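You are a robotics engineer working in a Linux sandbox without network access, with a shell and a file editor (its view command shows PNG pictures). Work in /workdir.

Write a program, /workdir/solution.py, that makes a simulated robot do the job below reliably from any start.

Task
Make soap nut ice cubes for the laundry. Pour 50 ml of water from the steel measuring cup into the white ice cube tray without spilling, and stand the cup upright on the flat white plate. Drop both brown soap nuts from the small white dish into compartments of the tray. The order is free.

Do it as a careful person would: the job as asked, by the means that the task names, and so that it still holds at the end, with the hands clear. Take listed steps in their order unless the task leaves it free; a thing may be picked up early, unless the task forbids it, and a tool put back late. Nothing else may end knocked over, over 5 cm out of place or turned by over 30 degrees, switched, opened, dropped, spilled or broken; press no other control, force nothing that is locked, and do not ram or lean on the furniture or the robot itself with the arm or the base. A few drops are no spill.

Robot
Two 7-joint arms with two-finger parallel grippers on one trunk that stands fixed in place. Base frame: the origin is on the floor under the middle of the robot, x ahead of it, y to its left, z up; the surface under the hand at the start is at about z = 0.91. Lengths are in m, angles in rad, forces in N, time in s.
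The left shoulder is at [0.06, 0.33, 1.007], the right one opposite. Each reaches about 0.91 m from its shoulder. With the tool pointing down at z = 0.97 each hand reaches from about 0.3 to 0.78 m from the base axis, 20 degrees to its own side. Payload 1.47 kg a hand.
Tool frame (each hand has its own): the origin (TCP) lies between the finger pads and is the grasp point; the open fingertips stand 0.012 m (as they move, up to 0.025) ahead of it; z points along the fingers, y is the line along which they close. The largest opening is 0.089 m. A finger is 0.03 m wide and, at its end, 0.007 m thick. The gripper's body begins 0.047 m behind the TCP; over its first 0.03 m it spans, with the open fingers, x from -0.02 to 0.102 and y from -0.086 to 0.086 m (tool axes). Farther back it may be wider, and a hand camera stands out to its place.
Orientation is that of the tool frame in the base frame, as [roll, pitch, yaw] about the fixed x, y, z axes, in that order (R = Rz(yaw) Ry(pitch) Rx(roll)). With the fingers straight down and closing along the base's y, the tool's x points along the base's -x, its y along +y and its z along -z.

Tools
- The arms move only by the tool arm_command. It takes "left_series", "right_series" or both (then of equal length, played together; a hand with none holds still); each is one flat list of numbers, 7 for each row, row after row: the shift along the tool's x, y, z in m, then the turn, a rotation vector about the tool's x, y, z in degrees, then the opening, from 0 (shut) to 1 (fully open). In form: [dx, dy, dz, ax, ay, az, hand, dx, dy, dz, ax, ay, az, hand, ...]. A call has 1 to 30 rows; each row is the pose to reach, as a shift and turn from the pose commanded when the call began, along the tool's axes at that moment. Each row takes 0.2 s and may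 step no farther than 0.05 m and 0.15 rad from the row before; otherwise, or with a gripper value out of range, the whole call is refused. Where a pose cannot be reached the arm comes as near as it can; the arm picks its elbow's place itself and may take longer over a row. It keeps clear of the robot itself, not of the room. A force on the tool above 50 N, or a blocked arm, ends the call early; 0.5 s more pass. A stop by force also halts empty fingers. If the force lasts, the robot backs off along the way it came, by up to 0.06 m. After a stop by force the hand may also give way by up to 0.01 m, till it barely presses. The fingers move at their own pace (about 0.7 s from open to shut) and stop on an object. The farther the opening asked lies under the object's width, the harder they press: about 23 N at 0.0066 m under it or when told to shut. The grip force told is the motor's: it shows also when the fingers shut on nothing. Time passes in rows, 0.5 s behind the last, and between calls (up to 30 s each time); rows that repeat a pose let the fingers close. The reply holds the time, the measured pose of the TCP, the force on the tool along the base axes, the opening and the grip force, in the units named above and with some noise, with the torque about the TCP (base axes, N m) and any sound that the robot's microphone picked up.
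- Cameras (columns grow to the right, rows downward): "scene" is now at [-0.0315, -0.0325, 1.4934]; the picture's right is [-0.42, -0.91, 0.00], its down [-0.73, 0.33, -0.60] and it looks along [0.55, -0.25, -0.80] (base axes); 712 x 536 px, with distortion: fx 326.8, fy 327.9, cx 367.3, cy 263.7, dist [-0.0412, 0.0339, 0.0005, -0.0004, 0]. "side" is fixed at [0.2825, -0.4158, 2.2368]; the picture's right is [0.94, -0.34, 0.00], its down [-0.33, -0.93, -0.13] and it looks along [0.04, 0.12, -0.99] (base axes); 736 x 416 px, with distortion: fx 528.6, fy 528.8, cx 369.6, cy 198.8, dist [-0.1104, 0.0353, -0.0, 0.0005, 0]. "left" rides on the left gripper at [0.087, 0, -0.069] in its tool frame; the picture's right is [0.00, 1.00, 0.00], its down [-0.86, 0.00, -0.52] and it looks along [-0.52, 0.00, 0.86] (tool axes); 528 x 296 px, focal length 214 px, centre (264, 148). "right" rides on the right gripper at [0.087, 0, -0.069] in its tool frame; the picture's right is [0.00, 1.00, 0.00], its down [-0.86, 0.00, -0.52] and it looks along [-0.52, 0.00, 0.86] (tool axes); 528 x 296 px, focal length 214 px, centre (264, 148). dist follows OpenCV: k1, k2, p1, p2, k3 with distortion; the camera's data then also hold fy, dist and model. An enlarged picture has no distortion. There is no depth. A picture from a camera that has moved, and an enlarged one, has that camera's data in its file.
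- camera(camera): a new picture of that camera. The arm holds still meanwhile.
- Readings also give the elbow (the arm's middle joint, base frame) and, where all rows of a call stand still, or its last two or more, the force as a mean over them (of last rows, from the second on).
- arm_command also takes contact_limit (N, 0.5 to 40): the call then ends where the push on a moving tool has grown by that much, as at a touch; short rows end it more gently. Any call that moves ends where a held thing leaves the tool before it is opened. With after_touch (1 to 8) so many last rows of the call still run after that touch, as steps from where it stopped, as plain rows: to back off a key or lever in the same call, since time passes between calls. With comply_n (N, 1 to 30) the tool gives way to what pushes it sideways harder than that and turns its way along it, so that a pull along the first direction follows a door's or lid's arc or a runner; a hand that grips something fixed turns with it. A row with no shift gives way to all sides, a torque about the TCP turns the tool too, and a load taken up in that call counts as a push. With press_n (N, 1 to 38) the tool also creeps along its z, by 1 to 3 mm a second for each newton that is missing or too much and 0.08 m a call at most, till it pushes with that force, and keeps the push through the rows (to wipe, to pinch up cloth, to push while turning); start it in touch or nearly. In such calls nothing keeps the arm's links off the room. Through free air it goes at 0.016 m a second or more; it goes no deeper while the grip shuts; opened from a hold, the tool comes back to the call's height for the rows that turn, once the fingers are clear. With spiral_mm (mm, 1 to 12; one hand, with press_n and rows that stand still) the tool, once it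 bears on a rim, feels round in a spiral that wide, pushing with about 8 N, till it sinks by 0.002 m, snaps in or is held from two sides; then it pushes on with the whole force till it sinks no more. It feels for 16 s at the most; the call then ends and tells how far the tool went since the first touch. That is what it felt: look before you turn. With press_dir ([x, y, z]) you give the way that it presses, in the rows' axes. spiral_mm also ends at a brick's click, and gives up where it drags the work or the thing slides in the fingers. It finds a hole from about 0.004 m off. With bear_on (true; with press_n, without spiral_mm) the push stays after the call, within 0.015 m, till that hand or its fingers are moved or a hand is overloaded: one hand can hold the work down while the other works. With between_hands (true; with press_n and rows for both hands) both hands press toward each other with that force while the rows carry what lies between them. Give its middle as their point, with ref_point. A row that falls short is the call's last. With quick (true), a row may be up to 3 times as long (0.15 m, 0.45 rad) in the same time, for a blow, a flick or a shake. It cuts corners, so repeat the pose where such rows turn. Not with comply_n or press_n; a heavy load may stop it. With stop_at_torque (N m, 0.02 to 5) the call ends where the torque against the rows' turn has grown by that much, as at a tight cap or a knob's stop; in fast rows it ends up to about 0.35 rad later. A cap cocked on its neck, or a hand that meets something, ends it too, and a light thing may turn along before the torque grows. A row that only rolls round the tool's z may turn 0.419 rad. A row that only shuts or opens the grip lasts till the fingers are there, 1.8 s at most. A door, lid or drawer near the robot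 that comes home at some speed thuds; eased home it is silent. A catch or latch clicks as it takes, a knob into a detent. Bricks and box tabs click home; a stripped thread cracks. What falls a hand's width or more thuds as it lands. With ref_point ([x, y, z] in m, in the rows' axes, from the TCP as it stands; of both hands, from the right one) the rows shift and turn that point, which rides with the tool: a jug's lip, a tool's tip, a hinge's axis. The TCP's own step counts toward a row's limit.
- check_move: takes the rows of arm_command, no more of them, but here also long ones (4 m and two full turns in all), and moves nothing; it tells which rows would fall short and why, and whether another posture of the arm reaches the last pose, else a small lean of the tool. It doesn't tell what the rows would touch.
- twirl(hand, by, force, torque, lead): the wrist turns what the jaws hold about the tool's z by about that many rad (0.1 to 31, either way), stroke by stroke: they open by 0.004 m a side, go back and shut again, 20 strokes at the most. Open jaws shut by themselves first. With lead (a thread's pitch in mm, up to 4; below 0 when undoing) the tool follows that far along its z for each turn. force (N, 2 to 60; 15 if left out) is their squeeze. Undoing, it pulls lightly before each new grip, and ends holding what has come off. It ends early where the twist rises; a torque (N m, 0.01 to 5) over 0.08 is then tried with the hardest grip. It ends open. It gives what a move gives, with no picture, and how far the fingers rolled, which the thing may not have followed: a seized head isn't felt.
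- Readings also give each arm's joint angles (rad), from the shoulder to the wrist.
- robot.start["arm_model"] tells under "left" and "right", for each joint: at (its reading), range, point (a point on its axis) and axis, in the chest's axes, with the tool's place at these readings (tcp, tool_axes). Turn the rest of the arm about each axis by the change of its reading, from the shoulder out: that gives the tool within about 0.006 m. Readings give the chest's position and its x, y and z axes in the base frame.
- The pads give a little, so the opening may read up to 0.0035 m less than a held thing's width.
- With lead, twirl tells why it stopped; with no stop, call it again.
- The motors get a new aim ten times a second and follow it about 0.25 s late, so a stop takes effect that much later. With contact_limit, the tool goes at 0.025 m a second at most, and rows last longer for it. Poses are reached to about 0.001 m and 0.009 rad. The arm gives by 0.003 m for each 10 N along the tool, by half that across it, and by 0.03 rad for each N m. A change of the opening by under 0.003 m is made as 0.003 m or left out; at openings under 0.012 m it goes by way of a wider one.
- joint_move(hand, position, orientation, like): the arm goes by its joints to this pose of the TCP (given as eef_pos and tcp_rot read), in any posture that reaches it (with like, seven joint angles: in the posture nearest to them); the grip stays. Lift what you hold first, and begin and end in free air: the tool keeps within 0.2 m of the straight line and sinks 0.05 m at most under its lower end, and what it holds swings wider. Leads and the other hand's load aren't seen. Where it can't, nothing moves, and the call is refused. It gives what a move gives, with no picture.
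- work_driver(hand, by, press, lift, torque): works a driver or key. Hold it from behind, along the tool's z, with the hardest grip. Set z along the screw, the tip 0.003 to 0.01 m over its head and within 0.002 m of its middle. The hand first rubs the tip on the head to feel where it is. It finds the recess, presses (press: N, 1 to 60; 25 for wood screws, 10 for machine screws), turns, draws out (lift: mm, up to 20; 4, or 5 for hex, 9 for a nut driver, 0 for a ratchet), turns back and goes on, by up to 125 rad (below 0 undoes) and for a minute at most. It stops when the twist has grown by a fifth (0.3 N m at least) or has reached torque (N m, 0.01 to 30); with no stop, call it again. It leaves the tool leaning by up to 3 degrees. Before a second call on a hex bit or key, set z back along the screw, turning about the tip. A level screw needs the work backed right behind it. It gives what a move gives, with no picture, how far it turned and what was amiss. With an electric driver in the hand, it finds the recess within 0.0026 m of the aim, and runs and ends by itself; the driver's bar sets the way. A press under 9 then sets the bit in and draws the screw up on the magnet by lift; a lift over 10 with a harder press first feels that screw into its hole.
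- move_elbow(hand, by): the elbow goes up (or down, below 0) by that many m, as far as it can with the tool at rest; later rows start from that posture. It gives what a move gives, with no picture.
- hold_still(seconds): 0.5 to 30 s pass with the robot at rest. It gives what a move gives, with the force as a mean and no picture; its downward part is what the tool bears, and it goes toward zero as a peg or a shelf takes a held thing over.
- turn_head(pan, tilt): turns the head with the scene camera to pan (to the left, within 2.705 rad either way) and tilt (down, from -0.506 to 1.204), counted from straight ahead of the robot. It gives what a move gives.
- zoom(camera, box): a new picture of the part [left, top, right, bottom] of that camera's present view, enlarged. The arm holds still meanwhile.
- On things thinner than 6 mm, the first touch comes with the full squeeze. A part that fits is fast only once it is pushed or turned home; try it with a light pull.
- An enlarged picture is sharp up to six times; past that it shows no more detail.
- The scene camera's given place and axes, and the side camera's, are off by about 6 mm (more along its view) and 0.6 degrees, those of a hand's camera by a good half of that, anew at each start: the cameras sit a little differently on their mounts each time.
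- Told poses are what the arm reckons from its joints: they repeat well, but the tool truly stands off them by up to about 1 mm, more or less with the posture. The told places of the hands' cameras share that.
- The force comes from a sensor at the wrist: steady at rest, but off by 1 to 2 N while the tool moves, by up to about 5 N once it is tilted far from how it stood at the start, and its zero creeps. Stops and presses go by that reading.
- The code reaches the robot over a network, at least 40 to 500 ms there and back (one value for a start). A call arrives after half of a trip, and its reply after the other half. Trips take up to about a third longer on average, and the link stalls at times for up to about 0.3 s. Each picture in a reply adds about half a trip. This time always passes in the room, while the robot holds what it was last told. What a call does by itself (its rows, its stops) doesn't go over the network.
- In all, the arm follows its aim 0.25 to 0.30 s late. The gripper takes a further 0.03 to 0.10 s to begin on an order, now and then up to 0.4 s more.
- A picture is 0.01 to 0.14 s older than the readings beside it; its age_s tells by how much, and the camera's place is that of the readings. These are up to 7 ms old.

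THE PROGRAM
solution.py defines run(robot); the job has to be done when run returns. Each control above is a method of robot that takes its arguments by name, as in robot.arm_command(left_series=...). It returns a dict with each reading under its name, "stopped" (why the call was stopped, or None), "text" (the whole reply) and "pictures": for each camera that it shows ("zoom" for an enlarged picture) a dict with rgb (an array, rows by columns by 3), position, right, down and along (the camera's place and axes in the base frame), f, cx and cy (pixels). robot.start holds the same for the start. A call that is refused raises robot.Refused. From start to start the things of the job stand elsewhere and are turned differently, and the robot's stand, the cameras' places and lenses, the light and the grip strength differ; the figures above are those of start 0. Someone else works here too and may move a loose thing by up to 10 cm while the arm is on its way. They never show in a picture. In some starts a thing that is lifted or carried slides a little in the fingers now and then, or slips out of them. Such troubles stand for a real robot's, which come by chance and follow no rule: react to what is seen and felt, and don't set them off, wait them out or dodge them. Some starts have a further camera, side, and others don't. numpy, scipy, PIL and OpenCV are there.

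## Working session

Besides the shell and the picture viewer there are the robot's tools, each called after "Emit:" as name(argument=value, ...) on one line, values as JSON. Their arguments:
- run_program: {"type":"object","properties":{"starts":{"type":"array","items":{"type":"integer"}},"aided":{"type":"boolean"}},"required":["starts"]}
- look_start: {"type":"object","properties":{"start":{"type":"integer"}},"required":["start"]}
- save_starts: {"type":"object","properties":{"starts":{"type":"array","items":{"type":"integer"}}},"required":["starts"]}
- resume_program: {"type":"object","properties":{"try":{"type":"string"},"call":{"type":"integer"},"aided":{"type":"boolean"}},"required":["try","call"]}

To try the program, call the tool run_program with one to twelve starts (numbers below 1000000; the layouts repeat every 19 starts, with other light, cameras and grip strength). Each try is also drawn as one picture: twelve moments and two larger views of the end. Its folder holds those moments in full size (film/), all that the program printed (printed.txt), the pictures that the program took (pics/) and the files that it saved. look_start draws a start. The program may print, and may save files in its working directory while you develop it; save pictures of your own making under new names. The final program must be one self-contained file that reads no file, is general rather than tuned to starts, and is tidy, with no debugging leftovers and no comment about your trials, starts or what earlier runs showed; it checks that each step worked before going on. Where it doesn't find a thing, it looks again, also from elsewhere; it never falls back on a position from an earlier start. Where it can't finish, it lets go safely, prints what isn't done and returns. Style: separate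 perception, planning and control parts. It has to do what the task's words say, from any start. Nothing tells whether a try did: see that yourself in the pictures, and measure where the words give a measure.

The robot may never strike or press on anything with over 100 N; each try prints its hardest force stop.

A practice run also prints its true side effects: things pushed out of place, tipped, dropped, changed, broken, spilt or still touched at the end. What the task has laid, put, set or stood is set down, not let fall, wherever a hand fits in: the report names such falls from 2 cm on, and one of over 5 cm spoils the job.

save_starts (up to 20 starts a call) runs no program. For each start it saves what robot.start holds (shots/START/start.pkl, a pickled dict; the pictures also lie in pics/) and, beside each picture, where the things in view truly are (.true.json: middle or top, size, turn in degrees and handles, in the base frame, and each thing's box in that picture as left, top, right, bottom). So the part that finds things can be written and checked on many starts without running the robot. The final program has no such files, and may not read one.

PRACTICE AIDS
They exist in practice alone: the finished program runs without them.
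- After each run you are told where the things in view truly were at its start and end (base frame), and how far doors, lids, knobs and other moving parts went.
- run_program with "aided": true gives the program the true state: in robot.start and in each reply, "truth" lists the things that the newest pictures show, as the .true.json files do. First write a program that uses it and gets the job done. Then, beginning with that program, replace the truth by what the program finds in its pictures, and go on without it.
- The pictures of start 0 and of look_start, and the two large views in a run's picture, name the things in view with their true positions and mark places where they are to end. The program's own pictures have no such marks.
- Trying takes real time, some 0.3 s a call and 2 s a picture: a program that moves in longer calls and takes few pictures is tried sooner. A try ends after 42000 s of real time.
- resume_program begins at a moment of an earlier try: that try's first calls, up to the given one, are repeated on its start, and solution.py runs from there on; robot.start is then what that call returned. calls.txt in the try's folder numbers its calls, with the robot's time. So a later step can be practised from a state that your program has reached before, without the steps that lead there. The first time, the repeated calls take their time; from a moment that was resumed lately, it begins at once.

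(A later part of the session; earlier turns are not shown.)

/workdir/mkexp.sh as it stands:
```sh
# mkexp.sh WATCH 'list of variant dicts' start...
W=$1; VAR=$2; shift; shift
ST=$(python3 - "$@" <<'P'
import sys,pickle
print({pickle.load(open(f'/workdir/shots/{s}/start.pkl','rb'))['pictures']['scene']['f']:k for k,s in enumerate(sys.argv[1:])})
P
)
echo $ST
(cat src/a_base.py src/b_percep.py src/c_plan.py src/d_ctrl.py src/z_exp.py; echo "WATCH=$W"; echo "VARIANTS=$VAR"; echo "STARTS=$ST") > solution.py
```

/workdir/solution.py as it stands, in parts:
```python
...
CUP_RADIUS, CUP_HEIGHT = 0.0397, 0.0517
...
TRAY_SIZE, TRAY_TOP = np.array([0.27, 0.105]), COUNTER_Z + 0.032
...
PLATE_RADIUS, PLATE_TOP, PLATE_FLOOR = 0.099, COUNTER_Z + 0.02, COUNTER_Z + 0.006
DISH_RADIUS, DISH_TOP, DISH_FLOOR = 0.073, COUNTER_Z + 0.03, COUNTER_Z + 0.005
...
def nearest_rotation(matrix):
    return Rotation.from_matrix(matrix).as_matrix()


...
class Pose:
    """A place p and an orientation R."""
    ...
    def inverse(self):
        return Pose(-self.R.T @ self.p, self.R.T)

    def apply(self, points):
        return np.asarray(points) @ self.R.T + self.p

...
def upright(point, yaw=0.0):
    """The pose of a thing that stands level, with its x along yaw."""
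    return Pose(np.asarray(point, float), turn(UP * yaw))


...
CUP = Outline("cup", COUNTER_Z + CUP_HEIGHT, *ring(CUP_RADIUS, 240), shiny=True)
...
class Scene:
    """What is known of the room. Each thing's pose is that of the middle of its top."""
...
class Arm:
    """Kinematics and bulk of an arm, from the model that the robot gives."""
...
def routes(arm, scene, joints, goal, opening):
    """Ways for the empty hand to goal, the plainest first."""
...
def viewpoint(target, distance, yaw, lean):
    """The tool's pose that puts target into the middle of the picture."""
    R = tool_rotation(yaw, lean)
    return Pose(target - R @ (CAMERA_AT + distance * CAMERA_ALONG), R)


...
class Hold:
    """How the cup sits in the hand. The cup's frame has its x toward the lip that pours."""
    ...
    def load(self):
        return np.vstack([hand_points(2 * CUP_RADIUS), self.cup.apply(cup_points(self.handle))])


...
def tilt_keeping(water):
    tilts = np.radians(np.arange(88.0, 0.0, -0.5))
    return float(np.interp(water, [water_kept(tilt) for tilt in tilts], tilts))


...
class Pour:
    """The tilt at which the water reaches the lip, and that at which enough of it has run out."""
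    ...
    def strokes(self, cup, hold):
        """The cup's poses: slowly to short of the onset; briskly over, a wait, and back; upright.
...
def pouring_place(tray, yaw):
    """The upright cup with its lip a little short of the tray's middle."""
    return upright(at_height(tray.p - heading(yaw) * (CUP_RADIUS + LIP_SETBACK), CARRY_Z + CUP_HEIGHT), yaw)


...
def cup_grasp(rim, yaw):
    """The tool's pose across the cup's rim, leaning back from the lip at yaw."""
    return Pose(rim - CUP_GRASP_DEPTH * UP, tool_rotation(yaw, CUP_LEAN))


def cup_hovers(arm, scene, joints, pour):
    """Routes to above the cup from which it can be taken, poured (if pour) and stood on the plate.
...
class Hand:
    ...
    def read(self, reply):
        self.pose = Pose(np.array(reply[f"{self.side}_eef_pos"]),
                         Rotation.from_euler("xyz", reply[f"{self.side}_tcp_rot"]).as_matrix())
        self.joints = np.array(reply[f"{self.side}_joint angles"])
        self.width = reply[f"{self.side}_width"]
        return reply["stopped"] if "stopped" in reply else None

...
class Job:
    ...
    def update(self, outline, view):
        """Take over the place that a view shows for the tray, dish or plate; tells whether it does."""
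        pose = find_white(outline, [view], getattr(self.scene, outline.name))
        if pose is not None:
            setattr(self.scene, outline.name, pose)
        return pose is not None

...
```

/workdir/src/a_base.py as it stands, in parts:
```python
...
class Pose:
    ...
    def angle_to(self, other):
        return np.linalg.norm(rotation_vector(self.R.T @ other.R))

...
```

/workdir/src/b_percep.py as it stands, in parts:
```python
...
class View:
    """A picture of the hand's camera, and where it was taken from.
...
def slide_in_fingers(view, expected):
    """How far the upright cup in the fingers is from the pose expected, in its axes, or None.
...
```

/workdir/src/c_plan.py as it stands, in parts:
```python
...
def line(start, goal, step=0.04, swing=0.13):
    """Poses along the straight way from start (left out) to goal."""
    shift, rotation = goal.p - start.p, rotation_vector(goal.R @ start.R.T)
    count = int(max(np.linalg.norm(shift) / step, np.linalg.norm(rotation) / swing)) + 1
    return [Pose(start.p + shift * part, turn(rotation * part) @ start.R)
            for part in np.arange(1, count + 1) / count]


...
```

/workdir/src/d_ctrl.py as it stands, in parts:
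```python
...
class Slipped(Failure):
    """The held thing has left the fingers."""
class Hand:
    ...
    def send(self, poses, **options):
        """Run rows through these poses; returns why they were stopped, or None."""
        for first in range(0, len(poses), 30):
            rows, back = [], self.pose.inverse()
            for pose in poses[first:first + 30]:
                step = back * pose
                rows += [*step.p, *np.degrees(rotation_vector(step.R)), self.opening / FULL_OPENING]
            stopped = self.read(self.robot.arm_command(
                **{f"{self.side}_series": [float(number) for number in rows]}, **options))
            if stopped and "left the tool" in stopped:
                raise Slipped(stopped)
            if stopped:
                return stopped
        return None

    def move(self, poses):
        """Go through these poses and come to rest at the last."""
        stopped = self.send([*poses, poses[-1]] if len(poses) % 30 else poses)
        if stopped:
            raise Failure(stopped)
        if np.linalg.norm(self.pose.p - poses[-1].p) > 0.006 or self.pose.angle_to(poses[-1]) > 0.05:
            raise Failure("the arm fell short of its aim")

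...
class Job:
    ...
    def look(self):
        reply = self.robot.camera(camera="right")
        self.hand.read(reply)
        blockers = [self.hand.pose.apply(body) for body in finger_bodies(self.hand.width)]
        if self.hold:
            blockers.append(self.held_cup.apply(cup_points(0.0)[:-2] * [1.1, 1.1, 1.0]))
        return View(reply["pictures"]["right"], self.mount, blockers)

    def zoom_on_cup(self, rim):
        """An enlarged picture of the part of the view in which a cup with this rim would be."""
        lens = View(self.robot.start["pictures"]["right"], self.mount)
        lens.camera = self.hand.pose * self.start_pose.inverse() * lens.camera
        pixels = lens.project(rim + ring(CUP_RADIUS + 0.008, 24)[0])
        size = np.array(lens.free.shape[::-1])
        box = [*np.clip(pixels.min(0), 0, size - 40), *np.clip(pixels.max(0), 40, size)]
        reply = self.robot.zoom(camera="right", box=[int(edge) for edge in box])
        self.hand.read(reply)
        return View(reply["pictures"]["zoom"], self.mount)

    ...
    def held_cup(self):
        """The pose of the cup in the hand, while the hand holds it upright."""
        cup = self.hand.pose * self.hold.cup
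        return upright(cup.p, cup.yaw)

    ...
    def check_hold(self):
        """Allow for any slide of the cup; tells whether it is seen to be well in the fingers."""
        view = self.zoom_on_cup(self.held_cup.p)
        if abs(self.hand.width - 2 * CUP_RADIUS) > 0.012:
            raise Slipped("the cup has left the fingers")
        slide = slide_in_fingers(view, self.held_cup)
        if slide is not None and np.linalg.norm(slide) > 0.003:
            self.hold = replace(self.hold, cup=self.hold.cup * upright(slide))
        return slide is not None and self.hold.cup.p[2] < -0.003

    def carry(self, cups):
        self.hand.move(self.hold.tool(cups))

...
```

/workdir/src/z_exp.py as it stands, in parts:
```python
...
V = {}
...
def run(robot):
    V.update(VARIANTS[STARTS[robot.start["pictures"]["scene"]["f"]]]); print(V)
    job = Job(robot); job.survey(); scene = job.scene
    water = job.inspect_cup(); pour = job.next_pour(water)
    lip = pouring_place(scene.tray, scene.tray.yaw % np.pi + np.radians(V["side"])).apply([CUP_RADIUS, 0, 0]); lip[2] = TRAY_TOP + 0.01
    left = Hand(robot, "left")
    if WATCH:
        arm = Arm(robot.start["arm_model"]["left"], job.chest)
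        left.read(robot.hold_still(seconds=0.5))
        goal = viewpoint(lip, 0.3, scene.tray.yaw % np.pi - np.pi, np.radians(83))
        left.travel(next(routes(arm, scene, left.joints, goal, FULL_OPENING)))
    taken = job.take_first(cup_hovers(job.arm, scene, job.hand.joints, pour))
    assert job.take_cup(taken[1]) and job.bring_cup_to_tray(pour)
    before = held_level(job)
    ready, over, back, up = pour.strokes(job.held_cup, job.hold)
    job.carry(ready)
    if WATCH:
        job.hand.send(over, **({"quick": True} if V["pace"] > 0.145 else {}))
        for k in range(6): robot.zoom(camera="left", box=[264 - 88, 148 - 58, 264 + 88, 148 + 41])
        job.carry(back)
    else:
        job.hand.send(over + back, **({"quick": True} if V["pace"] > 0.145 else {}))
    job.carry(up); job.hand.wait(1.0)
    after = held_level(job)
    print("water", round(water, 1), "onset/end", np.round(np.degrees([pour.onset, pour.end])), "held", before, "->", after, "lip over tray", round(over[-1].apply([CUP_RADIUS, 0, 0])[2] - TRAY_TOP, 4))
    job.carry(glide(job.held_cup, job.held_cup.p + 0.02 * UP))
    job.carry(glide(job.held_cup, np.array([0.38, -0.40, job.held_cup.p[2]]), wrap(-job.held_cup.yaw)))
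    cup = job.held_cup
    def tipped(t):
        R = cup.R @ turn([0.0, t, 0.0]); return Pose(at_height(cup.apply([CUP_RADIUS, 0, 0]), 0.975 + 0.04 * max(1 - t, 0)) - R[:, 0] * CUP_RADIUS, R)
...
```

```bash
cd /workdir; cat /tmp/t6.py; sh mkexp.sh 1 '[dict(side=-90,setback=.012,low=0,clear=.005,pace=.135),dict(side=-90,setback=.0275,low=1,clear=.004,pace=.135),dict(side=0,setback=.012,low=0,clear=.005,pace=.135),dict(side=0,setback=.103,low=1,clear=.004,pace=.135),dict(side=0,setback=.06,low=0,clear=.004,pace=.135),dict(side=-90,setback=.022,low=1,clear=.004,pace=.26)]' 142 161 180 199 218 237
cat > /tmp/t15.py <<'E'
import pickle
exec(open('/workdir/solution.py').read())
st=pickle.load(open('/workdir/shots/142/start.pkl','rb'))
chest=Pose(np.array(st["chest position"]), nearest_rotation(np.transpose(st["chest axes"]))); arm=Arm(st['arm_model']['right'],chest); la=Arm(st['arm_model']['left'],chest)
sc=Scene(-0.562,0.72,upright([0.375,0.001,TRAY_TOP],np.radians(99)),upright([0.52,-0.06,DISH_TOP]),upright([0.605,-0.235,PLATE_TOP]),upright([0.379,-0.24,CUP.top],np.radians(-148)))
for v in VARIANTS:
    V.clear(); V.update(v); pour=Pour(tilt_keeping(85),tilt_keeping(33))
    r=next(cup_hovers(arm,sc,np.array(st['right_joint angles']),pour),None)
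    yaw=sc.tray.yaw+np.radians(v['side']); cup=pouring_place(sc.tray,yaw); hold=Hold(cup_grasp(cup.p,yaw).inverse()*cup,np.pi)
    S=pour.strokes(cup,hold); lip=cup.apply([CUP_RADIUS,0,0]); lip[2]=TRAY_TOP+.01
    goal=viewpoint(lip,0.3,sc.tray.yaw-np.pi,np.radians(83))
    lr=next(routes(la,sc,np.array(st['left_joint angles']),goal,0.089),None)
    print(r is not None,[len(s) for s in S],[round(p.apply([CUP_RADIUS,0,0])[2]-TRAY_TOP,3) for p in S[1]],goal.p.round(3),lr and (lr.staging is None,lr.end.round(1)))
E
python3 /tmp/t15.py | sed 's/np.float64//g'
```

```text
exec(open('/workdir/dev.py').read())
SURVEY = [((0.46, -0.25, 1.24), 0, 28), ((0.40, -0.33, 1.15), -75, 45), ((0.42, -0.22, 1.09), -20, 5), ((0.38, -0.28, 1.13), 70, 15)]
def load_start(s):
    st=pickle.load(open(f'shots/{s}/start.pkl','rb')); th=[]
    for f in glob.glob(f'shots/{s}/pics/*.true.json'): th+=json.load(open(f))['things']
    T=truth([(0,0,0,0,0,th)]); arm=Arm(st['arm_model']['right'],upright(st['chest position']))
    sc=Scene(T['plate'].p[1]-0.327,T['plate'].p[0]+0.114,*[upright(at_height(T[k].p,z),T[k].yaw) for k,z in (('tray',TRAY_TOP),('dish',DISH_TOP),('plate',PLATE_TOP))],T['cup'])
    return st,T,arm,sc
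def reach(arm,sc,q,goals,op=FULL_OPENING):
    for g in goals:
        for r in routes(arm,sc,q,g,op): log.append('J' if r.staging else '-'); return r.end,g
    raise Failure('no route')
rng=np.random.default_rng(int(os.environ.get('FUZZ',0)))
if __name__=='__main__':
  for s in [int(a) for a in sys.argv[1:]] or [0,1,2,3,4,5,6,7,8,9,10,11,12,14,15,16,17,18]:
    st,T,arm,sc=load_start(s); q=np.array(st['right_joint angles']); log=[]; t0=time.time()
    while os.environ.get('FUZZ'):
        c=upright(T['cup'].p+heading(rng.uniform(0,7))*rng.uniform(0.02,0.1),T['cup'].yaw+rng.uniform(-.6,.6))
        if replace(sc,cup=None).clearance(np.vstack([c.apply(cup_points(0,0.04))])).min()>0.004 and c.p[0]>sc.plate.p[0]-0.31: sc.cup=c; log.append(f'{c.p[0]:.2f},{c.p[1]-sc.wall:.3f},{np.degrees(c.yaw):.0f} '); break
    try:
        for p,y,l in SURVEY: q,_=reach(arm,Scene(-0.55,0.66),q,[Pose(np.array(p),tool_rotation(np.radians(y),np.radians(l)))])
        log.append(' ')
        for nut in T['nuts'][:2]:
            for th in (sc.tray,sc.dish): q,_=reach(arm,sc,q,viewpoints_above(th.p+[-0.03,0,0],0.25))
            q,g=reach(arm,sc,q,[g.shifted(0.06*UP) for g in nut_grasps(sc,nut,[n for n in T['nuts'][:2] if n is not nut])],NUT_OPENING); log.append(f'{np.degrees(g.yaw):.0f}')
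            q=arm.follow(q,line(g,over_cell(sc.tray,cell_for_nut(sc.tray,[],g.p),CARRY_Z,g.yaw)),sc,hand_points(0.018),MOVE_MARGIN)
        q,_=reach(arm,sc,q,viewpoints_above(sc.tray.p+[-0.03,0,0],0.25))
        pour=Pour(tilt_keeping(85),tilt_keeping(25))
        for it in range(3):
            used=[]; log.append(' V')
            for k in range(2): q,g=reach(arm,sc,q,viewpoints_into_cup(sc.cup.p,arm.forward(q)[0].yaw,used)); used.append(g.yaw); log.append(f'{np.degrees(g.yaw):.0f}')
            o=next(cup_hovers(arm,sc,q,pour),None)
            if o:
                r,yaw=o; cup=upright(sc.cup.p,yaw); g=cup_grasp(cup.p,yaw); hold=Hold(g.inverse()*cup,sc.cup.yaw-yaw); q=arm.solve(r.end,g.shifted(LOW_LIFT*UP))
                low,high=plan_to_tray(arm,replace(sc,cup=None),q,cup.shifted(LOW_LIFT*UP),hold,pour,MOVE_MARGIN)
                log.append(f" | handle {np.degrees(sc.cup.yaw):.0f} lip {np.degrees(yaw):.0f}{'J' if r.staging else ''} pour {np.degrees(high[-1].yaw):.0f} rows {len(low)},{len(high)} low {level_distance(low[-1].p,cup.p):.2f}"); break
            o=next(cup_slides(arm,sc,q),None)
            if not o: log.append(' NO SLIDE'); break
            r,(g,_,_),cups=o; log.append(f" slide {level_distance(cups[-1].p,sc.cup.p):.3f} {np.degrees(wrap(cups[-1].yaw-sc.cup.yaw)):.0f}{'J' if r.staging else ''} lean {np.degrees(np.arccos(-g.R[2,2])):.0f}")
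            q=r.end
            for t in Hold(g.inverse()*sc.cup,0).tool(cups): q=arm.solve(q,t.shifted(0.05*UP))
            sc.cup=cups[-1]
    except Failure as e: log.append(str(e))
    print(s,''.join(log),f'{time.time()-t0:.0f}s')
{326.4: 0, 305.4: 1, 297.4: 2, 348.4: 3, 273.9: 4, 326.8: 5}
True [9, 5, 9, 6] [(0.048), (0.044), (0.04), (0.035), (0.03)] [0.335 0.175 1.042] (True, array([ 0.2, -0.7, -0.5,  2.9,  1.2,  1.3, -2.2]))
True [9, 5, 9, 6] [(0.045), (0.035), (0.028), (0.022), (0.018)] [0.32  0.173 1.042] (True, array([ 0.2, -0.8, -0.5,  2.9,  1.2,  1.3, -2.2]))
True [9, 5, 9, 6] [(0.048), (0.044), (0.04), (0.035), (0.03)] [0.349 0.165 1.042] (True, array([ 0.2, -0.6, -0.5,  2.8,  1.3,  1.3, -2.2]))
True [9, 5, 9, 6] [(0.047), (0.043), (0.035), (0.028), (0.022)] [0.363 0.076 1.042] (True, array([ 0.5, -0.5, -0.3,  2.8,  1.6,  1.1, -2.3]))
True [9, 5, 9, 6] [(0.047), (0.043), (0.039), (0.034), (0.029)] [0.356 0.118 1.042] (True, array([ 0.4, -0.6, -0.4,  2.8,  1.4,  1.2, -2.3]))
True [9, 3, 9, 6] [(0.045), (0.031), (0.021)] [0.325 0.174 1.042] (True, array([ 0.2, -0.7, -0.5,  2.9,  1.2,  1.3, -2.2]))
```

```bash
cd /workdir; sed -i 's/scene.tray.yaw % np.pi - np.pi, np.radians(83))/scene.tray.yaw % np.pi - np.pi - 0.3, np.radians(80))/; s/^        left.travel(next(routes(arm, scene, left.joints, goal, FULL_OPENING)))/        try: left.travel(next(routes(arm, scene, left.joints, goal, FULL_OPENING)))\n        except Failure as e: print(e)/' src/z_exp.py; sh mkexp.sh 1 '[dict(side=-90,setback=.012,low=0,clear=.005,pace=.135),dict(side=-90,setback=.0275,low=1,clear=.004,pace=.135),dict(side=0,setback=.012,low=0,clear=.005,pace=.135),dict(side=0,setback=.103,low=1,clear=.004,pace=.135),dict(side=0,setback=.06,low=0,clear=.004,pace=.135),dict(side=-90,setback=.022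,low=1,clear=.004,pace=.26)]' 142 161 180 199 218 237; sed -i 's/sc.tray.yaw-np.pi,np.radians(83)/sc.tray.yaw-np.pi-0.3,np.radians(80)/' /tmp/t15.py; python3 /tmp/t15.py | sed 's/np.float64//g' | cut -c60-
```

```text
{326.4: 0, 305.4: 1, 297.4: 2, 348.4: 3, 273.9: 4, 326.8: 5}
)] [0.388 0.171 1.051] (True, array([ 0.3, -0.2, -0.5,  2.4,  1.1,  1.7, -2.3]))
18)] [0.373 0.168 1.051] (True, array([ 0.3, -0.2, -0.5,  2.5,  1.1,  1.7, -2.3]))
)] [0.402 0.161 1.051] (True, array([ 0.3, -0.1, -0.5,  2.4,  1.2,  1.7, -2.3]))
22)] [0.416 0.071 1.051] (True, array([ 0.4, -0.1, -0.3,  2.4,  1.4,  1.5, -2.3]))
29)] [0.409 0.113 1.051] (True, array([ 0.3, -0.1, -0.4,  2.4,  1.3,  1.6, -2.3]))
1.051] (True, array([ 0.3, -0.2, -0.5,  2.5,  1.1,  1.7, -2.3]))
```

Emit:
run_program(starts=[142,161,180,199,218,237], aided=true)

```text
start 142: the program crashed; ended at 8 s after 3 calls; force stops 0; side effects: none; picture: runs/013_start142/film.png
truly, at the start (base frame, m): measuring cup middle [0.341, -0.263, 0.936], turned -148.0 degrees; ice cube tray middle [0.375, 0.001, 0.926], turned 99.0 degrees; side plate middle [0.605, -0.235, 0.92], turned -90.0 degrees; soap nut middle [0.523, -0.058, 0.923], turned -99.0 degrees; soap nut middle [0.568, -0.075, 0.924], turned 156.0 degrees; whipping disc middle [0.547, 0.057, 0.942], turned to -0.0 degrees (shut 0.0, open 360.0); soap nut dish middle [0.536, -0.054, 0.925], turned -89.0 degrees; blender foot middle [0.624, 0.057, 0.941], turned -90.0 degrees; kitchen scale tare button middle [0.55, -0.479, 0.929], slid to -0.0 (shut 0.0, open 0.002); glass bowl middle [0.685, 0.3, 0.97], turned -90.0 degrees
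truly, at the end (base frame, m): measuring cup middle [0.341, -0.263, 0.936], turned -148.0 degrees; ice cube tray middle [0.375, 0.001, 0.926], turned 99.0 degrees; side plate middle [0.605, -0.235, 0.92], turned -90.0 degrees; soap nut middle [0.523, -0.058, 0.923], turned -99.0 degrees; soap nut middle [0.568, -0.075, 0.924], turned 156.0 degrees; soap nut dish middle [0.536, -0.054, 0.925], turned -89.0 degrees; kitchen scale tare button middle [0.55, -0.479, 0.929], slid to -0.0 (shut 0.0, open 0.002); kitchen scale middle [0.64, -0.43, 0.919], turned -94.0 degrees; measuring jug middle [0.795, -0.21, 0.982], turned 110.0 degrees; whipping disc middle [0.547, 0.057, 0.942], turned to -0.0 degrees (shut 0.0, open 360.0); glass bowl middle [0.685, 0.3, 0.97], turned -90.0 degrees
truly, parts that move: whipping disc turns from 0 (shut) to 360 (open) degrees: -0 at the start, -0 to -0 on the way, -0 at the end; kitchen scale tare button slides from 0 (shut) to 2 (open) mm: -0 at the start, -0 to -0 on the way, -0 at the end
{'side': -90, 'setback': 0.012, 'low': 0, 'clear': 0.005, 'pace': 0.135}
Traceback (most recent call last):
  File "solution.py", line 1600, in run
    job = Job(robot); job.survey(); scene = job.scene
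                      ~~~~~~~~~~^^
  File "solution.py", line 1144, in survey
    latest = self.survey_views(shift)
  File "solution.py", line 1136, in survey_views
    views.append(self.look())
                 ~~~~~~~~~^^
  File "solution.py", line 1089, in look
    self.hand.read(reply)
    ~~~~~~~~~~~~~~^^^^^^^
  File "solution.py", line 1007, in read
    self.pose = Pose(np.array(reply[f"{self.side}_eef_pos"]),
                              ~~~~~^^^^^^^^^^^^^^^^^^^^^^^^
KeyError: 'right_eef_pos'

start 161: the program crashed; ended at 10 s after 5 calls; force stops 0; side effects: none; picture: runs/013_start161/film.png
truly, at the start (base frame, m): measuring cup middle [0.342, -0.263, 0.936], turned -148.0 degrees; ice cube tray middle [0.375, 0.001, 0.926], turned 99.0 degrees; side plate middle [0.605, -0.235, 0.92], turned -90.0 degrees; soap nut middle [0.523, -0.058, 0.923], turned -99.0 degrees; soap nut middle [0.568, -0.075, 0.924], turned 156.0 degrees; whipping disc middle [0.547, 0.057, 0.942], turned to -0.0 degrees (shut 0.0, open 360.0); soap nut dish middle [0.536, -0.054, 0.925], turned -89.0 degrees; blender foot middle [0.624, 0.057, 0.941], turned -90.0 degrees; glass bowl middle [0.685, 0.3, 0.97], turned -90.0 degrees; kitchen scale tare button middle [0.55, -0.479, 0.929], slid to -0.0 (shut 0.0, open 0.002)
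truly, at the end (base frame, m): measuring cup middle [0.342, -0.263, 0.936], turned -148.0 degrees; ice cube tray middle [0.375, 0.001, 0.926], turned 99.0 degrees; side plate middle [0.605, -0.235, 0.92], turned -90.0 degrees; soap nut middle [0.523, -0.058, 0.923], turned -99.0 degrees; soap nut middle [0.568, -0.075, 0.924], turned 156.0 degrees; soap nut dish middle [0.536, -0.054, 0.925], turned -89.0 degrees; kitchen scale tare button middle [0.55, -0.479, 0.929], slid to -0.0 (shut 0.0, open 0.002); kitchen scale middle [0.64, -0.43, 0.919], turned -94.0 degrees; measuring jug middle [0.795, -0.21, 0.982], turned 110.0 degrees; whipping disc middle [0.547, 0.057, 0.942], turned to -0.0 degrees (shut 0.0, open 360.0); glass bowl middle [0.685, 0.3, 0.97], turned -90.0 degrees
truly, parts that move: whipping disc turns from 0 (shut) to 360 (open) degrees: -0 at the start, -0 to -0 on the way, -0 at the end; kitchen scale tare button slides from 0 (shut) to 2 (open) mm: -0 at the start, -0 to -0 on the way, -0 at the end
{'side': -90, 'setback': 0.0275, 'low': 1, 'clear': 0.004, 'pace': 0.135}
Traceback (most recent call last):
  File "solution.py", line 1600, in run
    job = Job(robot); job.survey(); scene = job.scene
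                      ~~~~~~~~~~^^
  File "solution.py", line 1144, in survey
    latest = self.survey_views(shift)
  File "solution.py", line 1136, in survey_views
    views.append(self.look())
                 ~~~~~~~~~^^
  File "solution.py", line 1089, in look
    self.hand.read(reply)
    ~~~~~~~~~~~~~~^^^^^^^
  File "solution.py", line 1007, in read
    self.pose = Pose(np.array(reply[f"{self.side}_eef_pos"]),
                              ~~~~~^^^^^^^^^^^^^^^^^^^^^^^^
KeyError: 'right_eef_pos'

start 180: the program crashed; ended at 10 s after 5 calls; force stops 0; side effects: none; picture: runs/013_start180/film.png
truly, at the start (base frame, m): measuring cup middle [0.342, -0.263, 0.936], turned -148.0 degrees; ice cube tray middle [0.375, 0.001, 0.926], turned 99.0 degrees; side plate middle [0.605, -0.235, 0.92], turned -90.0 degrees; soap nut middle [0.523, -0.058, 0.923], turned -99.0 degrees; soap nut middle [0.568, -0.075, 0.924], turned 156.0 degrees; whipping disc middle [0.547, 0.057, 0.942], turned to -0.0 degrees (shut 0.0, open 360.0); soap nut dish middle [0.536, -0.054, 0.925], turned -89.0 degrees; blender foot middle [0.624, 0.057, 0.941], turned -90.0 degrees; glass bowl middle [0.685, 0.3, 0.97], turned -90.0 degrees
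truly, at the end (base frame, m): measuring cup middle [0.342, -0.263, 0.936], turned -148.0 degrees; ice cube tray middle [0.375, 0.001, 0.926], turned 99.0 degrees; side plate middle [0.605, -0.235, 0.92], turned -90.0 degrees; soap nut middle [0.523, -0.058, 0.923], turned -99.0 degrees; soap nut middle [0.568, -0.075, 0.924], turned 156.0 degrees; soap nut dish middle [0.536, -0.054, 0.925], turned -89.0 degrees; kitchen scale tare button middle [0.55, -0.479, 0.929], slid to -0.0 (shut 0.0, open 0.002); kitchen scale middle [0.64, -0.43, 0.919], turned -94.0 degrees; measuring jug middle [0.795, -0.21, 0.982], turned 110.0 degrees; whipping disc middle [0.547, 0.057, 0.942], turned to -0.0 degrees (shut 0.0, open 360.0); glass bowl middle [0.685, 0.3, 0.97], turned -90.0 degrees
truly, parts that move: whipping disc turns from 0 (shut) to 360 (open) degrees: -0 at the start, -0 to -0 on the way, -0 at the end; kitchen scale tare button slides from 0 (shut) to 2 (open) mm: -0 at the start, -0 to -0 on the way, -0 at the end
{'side': 0, 'setback': 0.012, 'low': 0, 'clear': 0.005, 'pace': 0.135}
Traceback (most recent call last):
  File "solution.py", line 1600, in run
    job = Job(robot); job.survey(); scene = job.scene
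                      ~~~~~~~~~~^^
  File "solution.py", line 1144, in survey
    latest = self.survey_views(shift)
  File "solution.py", line 1136, in survey_views
    views.append(self.look())
                 ~~~~~~~~~^^
  File "solution.py", line 1089, in look
    self.hand.read(reply)
    ~~~~~~~~~~~~~~^^^^^^^
  File "solution.py", line 1007, in read
    self.pose = Pose(np.array(reply[f"{self.side}_eef_pos"]),
                              ~~~~~^^^^^^^^^^^^^^^^^^^^^^^^
KeyError: 'right_eef_pos'

start 199: the program crashed; ended at 10 s after 5 calls; force stops 0; side effects: none; picture: runs/013_start199/film.png
truly, at the start (base frame, m): measuring cup middle [0.341, -0.263, 0.936], turned -148.0 degrees; ice cube tray middle [0.375, 0.001, 0.926], turned 99.0 degrees; side plate middle [0.605, -0.235, 0.92], turned -90.0 degrees; soap nut middle [0.523, -0.058, 0.923], turned -99.0 degrees; soap nut middle [0.568, -0.075, 0.924], turned 156.0 degrees; whipping disc middle [0.547, 0.057, 0.942], turned to -0.0 degrees (shut 0.0, open 360.0); soap nut dish middle [0.536, -0.054, 0.925], turned -89.0 degrees; blender foot middle [0.624, 0.057, 0.941], turned -90.0 degrees; kitchen scale tare button middle [0.55, -0.479, 0.929], slid to -0.0 (shut 0.0, open 0.002)
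truly, at the end (base frame, m): measuring cup middle [0.341, -0.263, 0.936], turned -148.0 degrees; ice cube tray middle [0.375, 0.001, 0.926], turned 99.0 degrees; side plate middle [0.605, -0.235, 0.92], turned -90.0 degrees; soap nut middle [0.523, -0.058, 0.923], turned -99.0 degrees; soap nut middle [0.568, -0.075, 0.924], turned 156.0 degrees; soap nut dish middle [0.536, -0.054, 0.925], turned -89.0 degrees; kitchen scale tare button middle [0.55, -0.479, 0.929], slid to -0.0 (shut 0.0, open 0.002); kitchen scale middle [0.64, -0.43, 0.919], turned -94.0 degrees; measuring jug middle [0.795, -0.21, 0.982], turned 110.0 degrees; whipping disc middle [0.547, 0.057, 0.942], turned to -0.0 degrees (shut 0.0, open 360.0); glass bowl middle [0.685, 0.3, 0.97], turned -90.0 degrees
truly, parts that move: whipping disc turns from 0 (shut) to 360 (open) degrees: -0 at the start, -0 to -0 on the way, -0 at the end; kitchen scale tare button slides from 0 (shut) to 2 (open) mm: -0 at the start, -0 to -0 on the way, -0 at the end
{'side': 0, 'setback': 0.103, 'low': 1, 'clear': 0.004, 'pace': 0.135}
Traceback (most recent call last):
  File "solution.py", line 1600, in run
    job = Job(robot); job.survey(); scene = job.scene
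                      ~~~~~~~~~~^^
  File "solution.py", line 1144, in survey
    latest = self.survey_views(shift)
  File "solution.py", line 1136, in survey_views
    views.append(self.look())
                 ~~~~~~~~~^^
  File "solution.py", line 1089, in look
    self.hand.read(reply)
    ~~~~~~~~~~~~~~^^^^^^^
  File "solution.py", line 1007, in read
    self.pose = Pose(np.array(reply[f"{self.side}_eef_pos"]),
                              ~~~~~^^^^^^^^^^^^^^^^^^^^^^^^
KeyError: 'right_eef_pos'

start 218: the program crashed; ended at 10 s after 3 calls; force stops 0; side effects: none; picture: runs/013_start218/film.png
truly, at the start (base frame, m): measuring cup middle [0.341, -0.263, 0.936], turned -148.0 degrees; ice cube tray middle [0.375, 0.001, 0.926], turned 99.0 degrees; side plate middle [0.605, -0.235, 0.92], turned -90.0 degrees; soap nut middle [0.523, -0.058, 0.923], turned -99.0 degrees; soap nut middle [0.568, -0.075, 0.924], turned 156.0 degrees; whipping disc middle [0.547, 0.057, 0.942], turned to -0.0 degrees (shut 0.0, open 360.0); soap nut dish middle [0.536, -0.054, 0.925], turned -89.0 degrees; kitchen scale tare button middle [0.55, -0.479, 0.929], slid to -0.0 (shut 0.0, open 0.002); blender foot middle [0.624, 0.057, 0.941], turned -90.0 degrees
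truly, at the end (base frame, m): measuring cup middle [0.341, -0.263, 0.936], turned -148.0 degrees; ice cube tray middle [0.375, 0.001, 0.926], turned 99.0 degrees; side plate middle [0.605, -0.235, 0.92], turned -90.0 degrees; soap nut middle [0.523, -0.058, 0.923], turned -99.0 degrees; soap nut middle [0.568, -0.075, 0.924], turned 156.0 degrees; soap nut dish middle [0.536, -0.054, 0.925], turned -89.0 degrees; kitchen scale tare button middle [0.55, -0.479, 0.929], slid to -0.0 (shut 0.0, open 0.002); kitchen scale middle [0.64, -0.43, 0.919], turned -94.0 degrees; measuring jug middle [0.795, -0.21, 0.982], turned 110.0 degrees; whipping disc middle [0.547, 0.057, 0.942], turned to -0.0 degrees (shut 0.0, open 360.0); glass bowl middle [0.685, 0.3, 0.97], turned -90.0 degrees
truly, parts that move: whipping disc turns from 0 (shut) to 360 (open) degrees: -0 at the start, -0 to -0 on the way, -0 at the end; kitchen scale tare button slides from 0 (shut) to 2 (open) mm: -0 at the start, -0 to -0 on the way, -0 at the end
{'side': 0, 'setback': 0.06, 'low': 0, 'clear': 0.004, 'pace': 0.135}
Traceback (most recent call last):
  File "solution.py", line 1600, in run
    job = Job(robot); job.survey(); scene = job.scene
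                      ~~~~~~~~~~^^
  File "solution.py", line 1144, in survey
    latest = self.survey_views(shift)
  File "solution.py", line 1136, in survey_views
    views.append(self.look())
                 ~~~~~~~~~^^
  File "solution.py", line 1089, in look
    self.hand.read(reply)
    ~~~~~~~~~~~~~~^^^^^^^
  File "solution.py", line 1007, in read
    self.pose = Pose(np.array(reply[f"{self.side}_eef_pos"]),
                              ~~~~~^^^^^^^^^^^^^^^^^^^^^^^^
KeyError: 'right_eef_pos'

start 237: the program crashed; ended at 9 s after 3 calls; force stops 0; side effects: none; picture: runs/013_start237/film.png
truly, at the start (base frame, m): measuring cup middle [0.341, -0.263, 0.936], turned -148.0 degrees; ice cube tray middle [0.375, 0.001, 0.926], turned 99.0 degrees; side plate middle [0.605, -0.235, 0.92], turned -90.0 degrees; soap nut middle [0.523, -0.058, 0.923], turned -99.0 degrees; soap nut middle [0.568, -0.075, 0.924], turned 156.0 degrees; whipping disc middle [0.547, 0.057, 0.942], turned to -0.0 degrees (shut 0.0, open 360.0); soap nut dish middle [0.536, -0.054, 0.925], turned -89.0 degrees; blender foot middle [0.624, 0.057, 0.941], turned -90.0 degrees; kitchen scale tare button middle [0.55, -0.479, 0.929], slid to -0.0 (shut 0.0, open 0.002); glass bowl middle [0.685, 0.3, 0.97], turned -90.0 degrees
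truly, at the end (base frame, m): measuring cup middle [0.341, -0.263, 0.936], turned -148.0 degrees; ice cube tray middle [0.375, 0.001, 0.926], turned 99.0 degrees; side plate middle [0.605, -0.235, 0.92], turned -90.0 degrees; soap nut middle [0.523, -0.058, 0.923], turned -99.0 degrees; soap nut middle [0.568, -0.075, 0.924], turned 156.0 degrees; soap nut dish middle [0.536, -0.054, 0.925], turned -89.0 degrees; kitchen scale tare button middle [0.55, -0.479, 0.929], slid to -0.0 (shut 0.0, open 0.002); kitchen scale middle [0.64, -0.43, 0.919], turned -94.0 degrees; measuring jug middle [0.795, -0.21, 0.982], turned 110.0 degrees; whipping disc middle [0.547, 0.057, 0.942], turned to -0.0 degrees (shut 0.0, open 360.0); glass bowl middle [0.685, 0.3, 0.97], turned -90.0 degrees
truly, parts that move: whipping disc turns from 0 (shut) to 360 (open) degrees: -0 at the start, -0 to -0 on the way, -0 at the end; kitchen scale tare button slides from 0 (shut) to 2 (open) mm: -0 at the start, -0 to -0 on the way, -0 at the end
{'side': -90, 'setback': 0.022, 'low': 1, 'clear': 0.004, 'pace': 0.26}
Traceback (most recent call last):
  File "solution.py", line 1600, in run
    job = Job(robot); job.survey(); scene = job.scene
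                      ~~~~~~~~~~^^
  File "solution.py", line 1144, in survey
    latest = self.survey_views(shift)
  File "solution.py", line 1136, in survey_views
    views.append(self.look())
                 ~~~~~~~~~^^
  File "solution.py", line 1089, in look
    self.hand.read(reply)
    ~~~~~~~~~~~~~~^^^^^^^
  File "solution.py", line 1007, in read
    self.pose = Pose(np.array(reply[f"{self.side}_eef_pos"]),
                              ~~~~~^^^^^^^^^^^^^^^^^^^^^^^^
KeyError: 'right_eef_pos'
```

```bash
cd /workdir; python3 - <<'E'
p='src/d_ctrl.py'; s=open(p).read()
s=s.replace('''        reply = self.robot.camera(camera="right")
        self.hand.read(reply)
''','''        reply = self.robot.camera(camera="right")
''').replace('''        self.hand.read(reply)
        return View(reply["pictures"]["zoom"]''','''        return View(reply["pictures"]["zoom"]''')
s=s.replace('''        view = self.zoom_on_cup(self.held_cup.p)
        if abs(self.hand.width - 2 * CUP_RADIUS) > 0.012:
            raise Slipped("the cup has left the fingers")
        slide = slide_in_fingers(view, self.held_cup)
''','''        if abs(self.hand.width - 2 * CUP_RADIUS) > 0.012:
            raise Slipped("the cup has left the fingers")
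        slide = slide_in_fingers(self.zoom_on_cup(self.held_cup.p), self.held_cup)
''')
open(p,'w').write(s)
E
sh mkexp.sh 1 '[dict(side=-90,setback=.012,low=0,clear=.005,pace=.135),dict(side=-90,setback=.0275,low=1,clear=.004,pace=.135),dict(side=0,setback=.012,low=0,clear=.005,pace=.135),dict(side=0,setback=.103,low=1,clear=.004,pace=.135),dict(side=0,setback=.06,low=0,clear=.004,pace=.135),dict(side=-90,setback=.022,low=1,clear=.004,pace=.26)]' 142 161 180 199 218 237
```

```text
{326.4: 0, 305.4: 1, 297.4: 2, 348.4: 3, 273.9: 4, 326.8: 5}
```

Emit:
run_program(starts=[142], aided=true)

```text
start 142: the program crashed; ended at 57 s after 40 calls; force stops 0; side effects: measuring cup is still touched; picture: runs/014_start142/film.png
truly, at the start (base frame, m): measuring cup middle [0.341, -0.263, 0.936], turned -148.0 degrees; ice cube tray middle [0.375, 0.001, 0.926], turned 99.0 degrees; side plate middle [0.605, -0.235, 0.92], turned -90.0 degrees; soap nut middle [0.523, -0.058, 0.923], turned -99.0 degrees; soap nut middle [0.568, -0.075, 0.924], turned 156.0 degrees; whipping disc middle [0.547, 0.057, 0.942], turned to -0.0 degrees (shut 0.0, open 360.0); soap nut dish middle [0.536, -0.054, 0.925], turned -89.0 degrees; blender foot middle [0.624, 0.057, 0.941], turned -90.0 degrees; kitchen scale tare button middle [0.55, -0.479, 0.929], slid to -0.0 (shut 0.0, open 0.002); glass bowl middle [0.685, 0.3, 0.97], turned -90.0 degrees
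truly, at the end (base frame, m): measuring cup middle [0.279, -0.012, 1.004], turned -171.0 degrees; ice cube tray middle [0.375, 0.001, 0.926], turned 99.0 degrees; side plate middle [0.605, -0.235, 0.92], turned -90.0 degrees; soap nut middle [0.523, -0.058, 0.923], turned -99.0 degrees; soap nut middle [0.568, -0.075, 0.924], turned 156.0 degrees; whipping disc middle [0.547, 0.057, 0.942], turned to -0.0 degrees (shut 0.0, open 360.0); soap nut dish middle [0.536, -0.054, 0.925], turned -89.0 degrees; blender foot middle [0.624, 0.057, 0.941], turned -90.0 degrees; glass bowl middle [0.685, 0.3, 0.97], turned -90.0 degrees; white board middle [0.685, 0.3, 0.914], turned -88.0 degrees; top drawer middle [0.586, 0.395, 0.777], slid to 0.0 (shut 0.0, open 0.635); stick blender middle [0.816, 0.056, 0.938], turned -90.0 degrees
truly, parts that move: whipping disc turns from 0 (shut) to 360 (open) degrees: -0 at the start, -0 to -0 on the way, -0 at the end; kitchen scale tare button slides from 0 (shut) to 2 (open) mm: -0 at the start, -0 to -0 on the way, -0 at the end; top drawer slides from 0 (shut) to 635 (open) mm: 0 at the start, 0 to 0 on the way, 0 at the end; jar cupboard door turns from 0 (shut) to 108 (open) degrees: 0 at the start, 0 to 0 on the way, 0 at the end
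{'side': -90, 'setback': 0.012, 'low': 0, 'clear': 0.005, 'pace': 0.135}
Traceback (most recent call last):
  File "solution.py", line 1613, in run
    job.hand.send(over, **({"quick": True} if V["pace"] > 0.145 else {}))
    ~~~~~~~~~~~~~^^^^^^^^^^^^^^^^^^^^^^^^^^^^^^^^^^^^^^^^^^^^^^^^^^^^^^^^
  File "solution.py", line 1020, in send
    stopped = self.read(self.robot.arm_command(
                        ~~~~~~~~~~~~~~~~~~~~~~^
Refused: row 1 steps farther than a row can; nothing moved
```

```bash
cd /workdir; python3 - <<'E'
p='src/d_ctrl.py'; s=open(p).read()
s=s.replace('''        for first in range(0, len(poses), 30):
            rows, back = [], self.pose.inverse()
            for pose in poses[first:first + 30]:
''','''        while poses:
            poses = line(self.pose, poses[0], 0.048, 0.145) + list(poses[1:])   # the arm may lag a little
            rows, back = [], self.pose.inverse()
            for pose in poses[:30]:
''').replace('''            if stopped:
                return stopped
        return None
''','''            if stopped:
                return stopped
            poses = poses[30:]
        return None
''').replace("[*poses, poses[-1]] if len(poses) % 30 else poses","[*poses, poses[-1]]")
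open(p,'w').write(s)
p='src/z_exp.py'; s=open(p).read()
s=s.replace('''    job.carry(ready)
''','''    job.carry(ready)
    T = job.hold.tool
    print("lag", round(job.hand.pose.angle_to(T(ready)[-1]), 4), "step", round(T(over)[0].angle_to(T(ready)[-1]), 4))
''').replace("job.hand.send(over,","job.hand.send(T(over),").replace("job.hand.send(over + back,","job.hand.send(T(over + back),")
open(p,'w').write(s)
E
sh mkexp.sh 1 '[dict(side=-90,setback=.012,low=0,clear=.005,pace=.135),dict(side=-90,setback=.0275,low=1,clear=.004,pace=.135),dict(side=0,setback=.012,low=0,clear=.005,pace=.135),dict(side=0,setback=.103,low=1,clear=.004,pace=.135),dict(side=0,setback=.06,low=0,clear=.004,pace=.135),dict(side=-90,setback=.022,low=1,clear=.004,pace=.26)]' 142 161 180 199 218 237; grep -n "hand.send" src/z_exp.py
```

```text
{326.4: 0, 305.4: 1, 297.4: 2, 348.4: 3, 273.9: 4, 326.8: 5}
62:        job.hand.send(T(over), **({"quick": True} if V["pace"] > 0.145 else {}))
66:        job.hand.send(T(over + back), **({"quick": True} if V["pace"] > 0.145 else {}))
```

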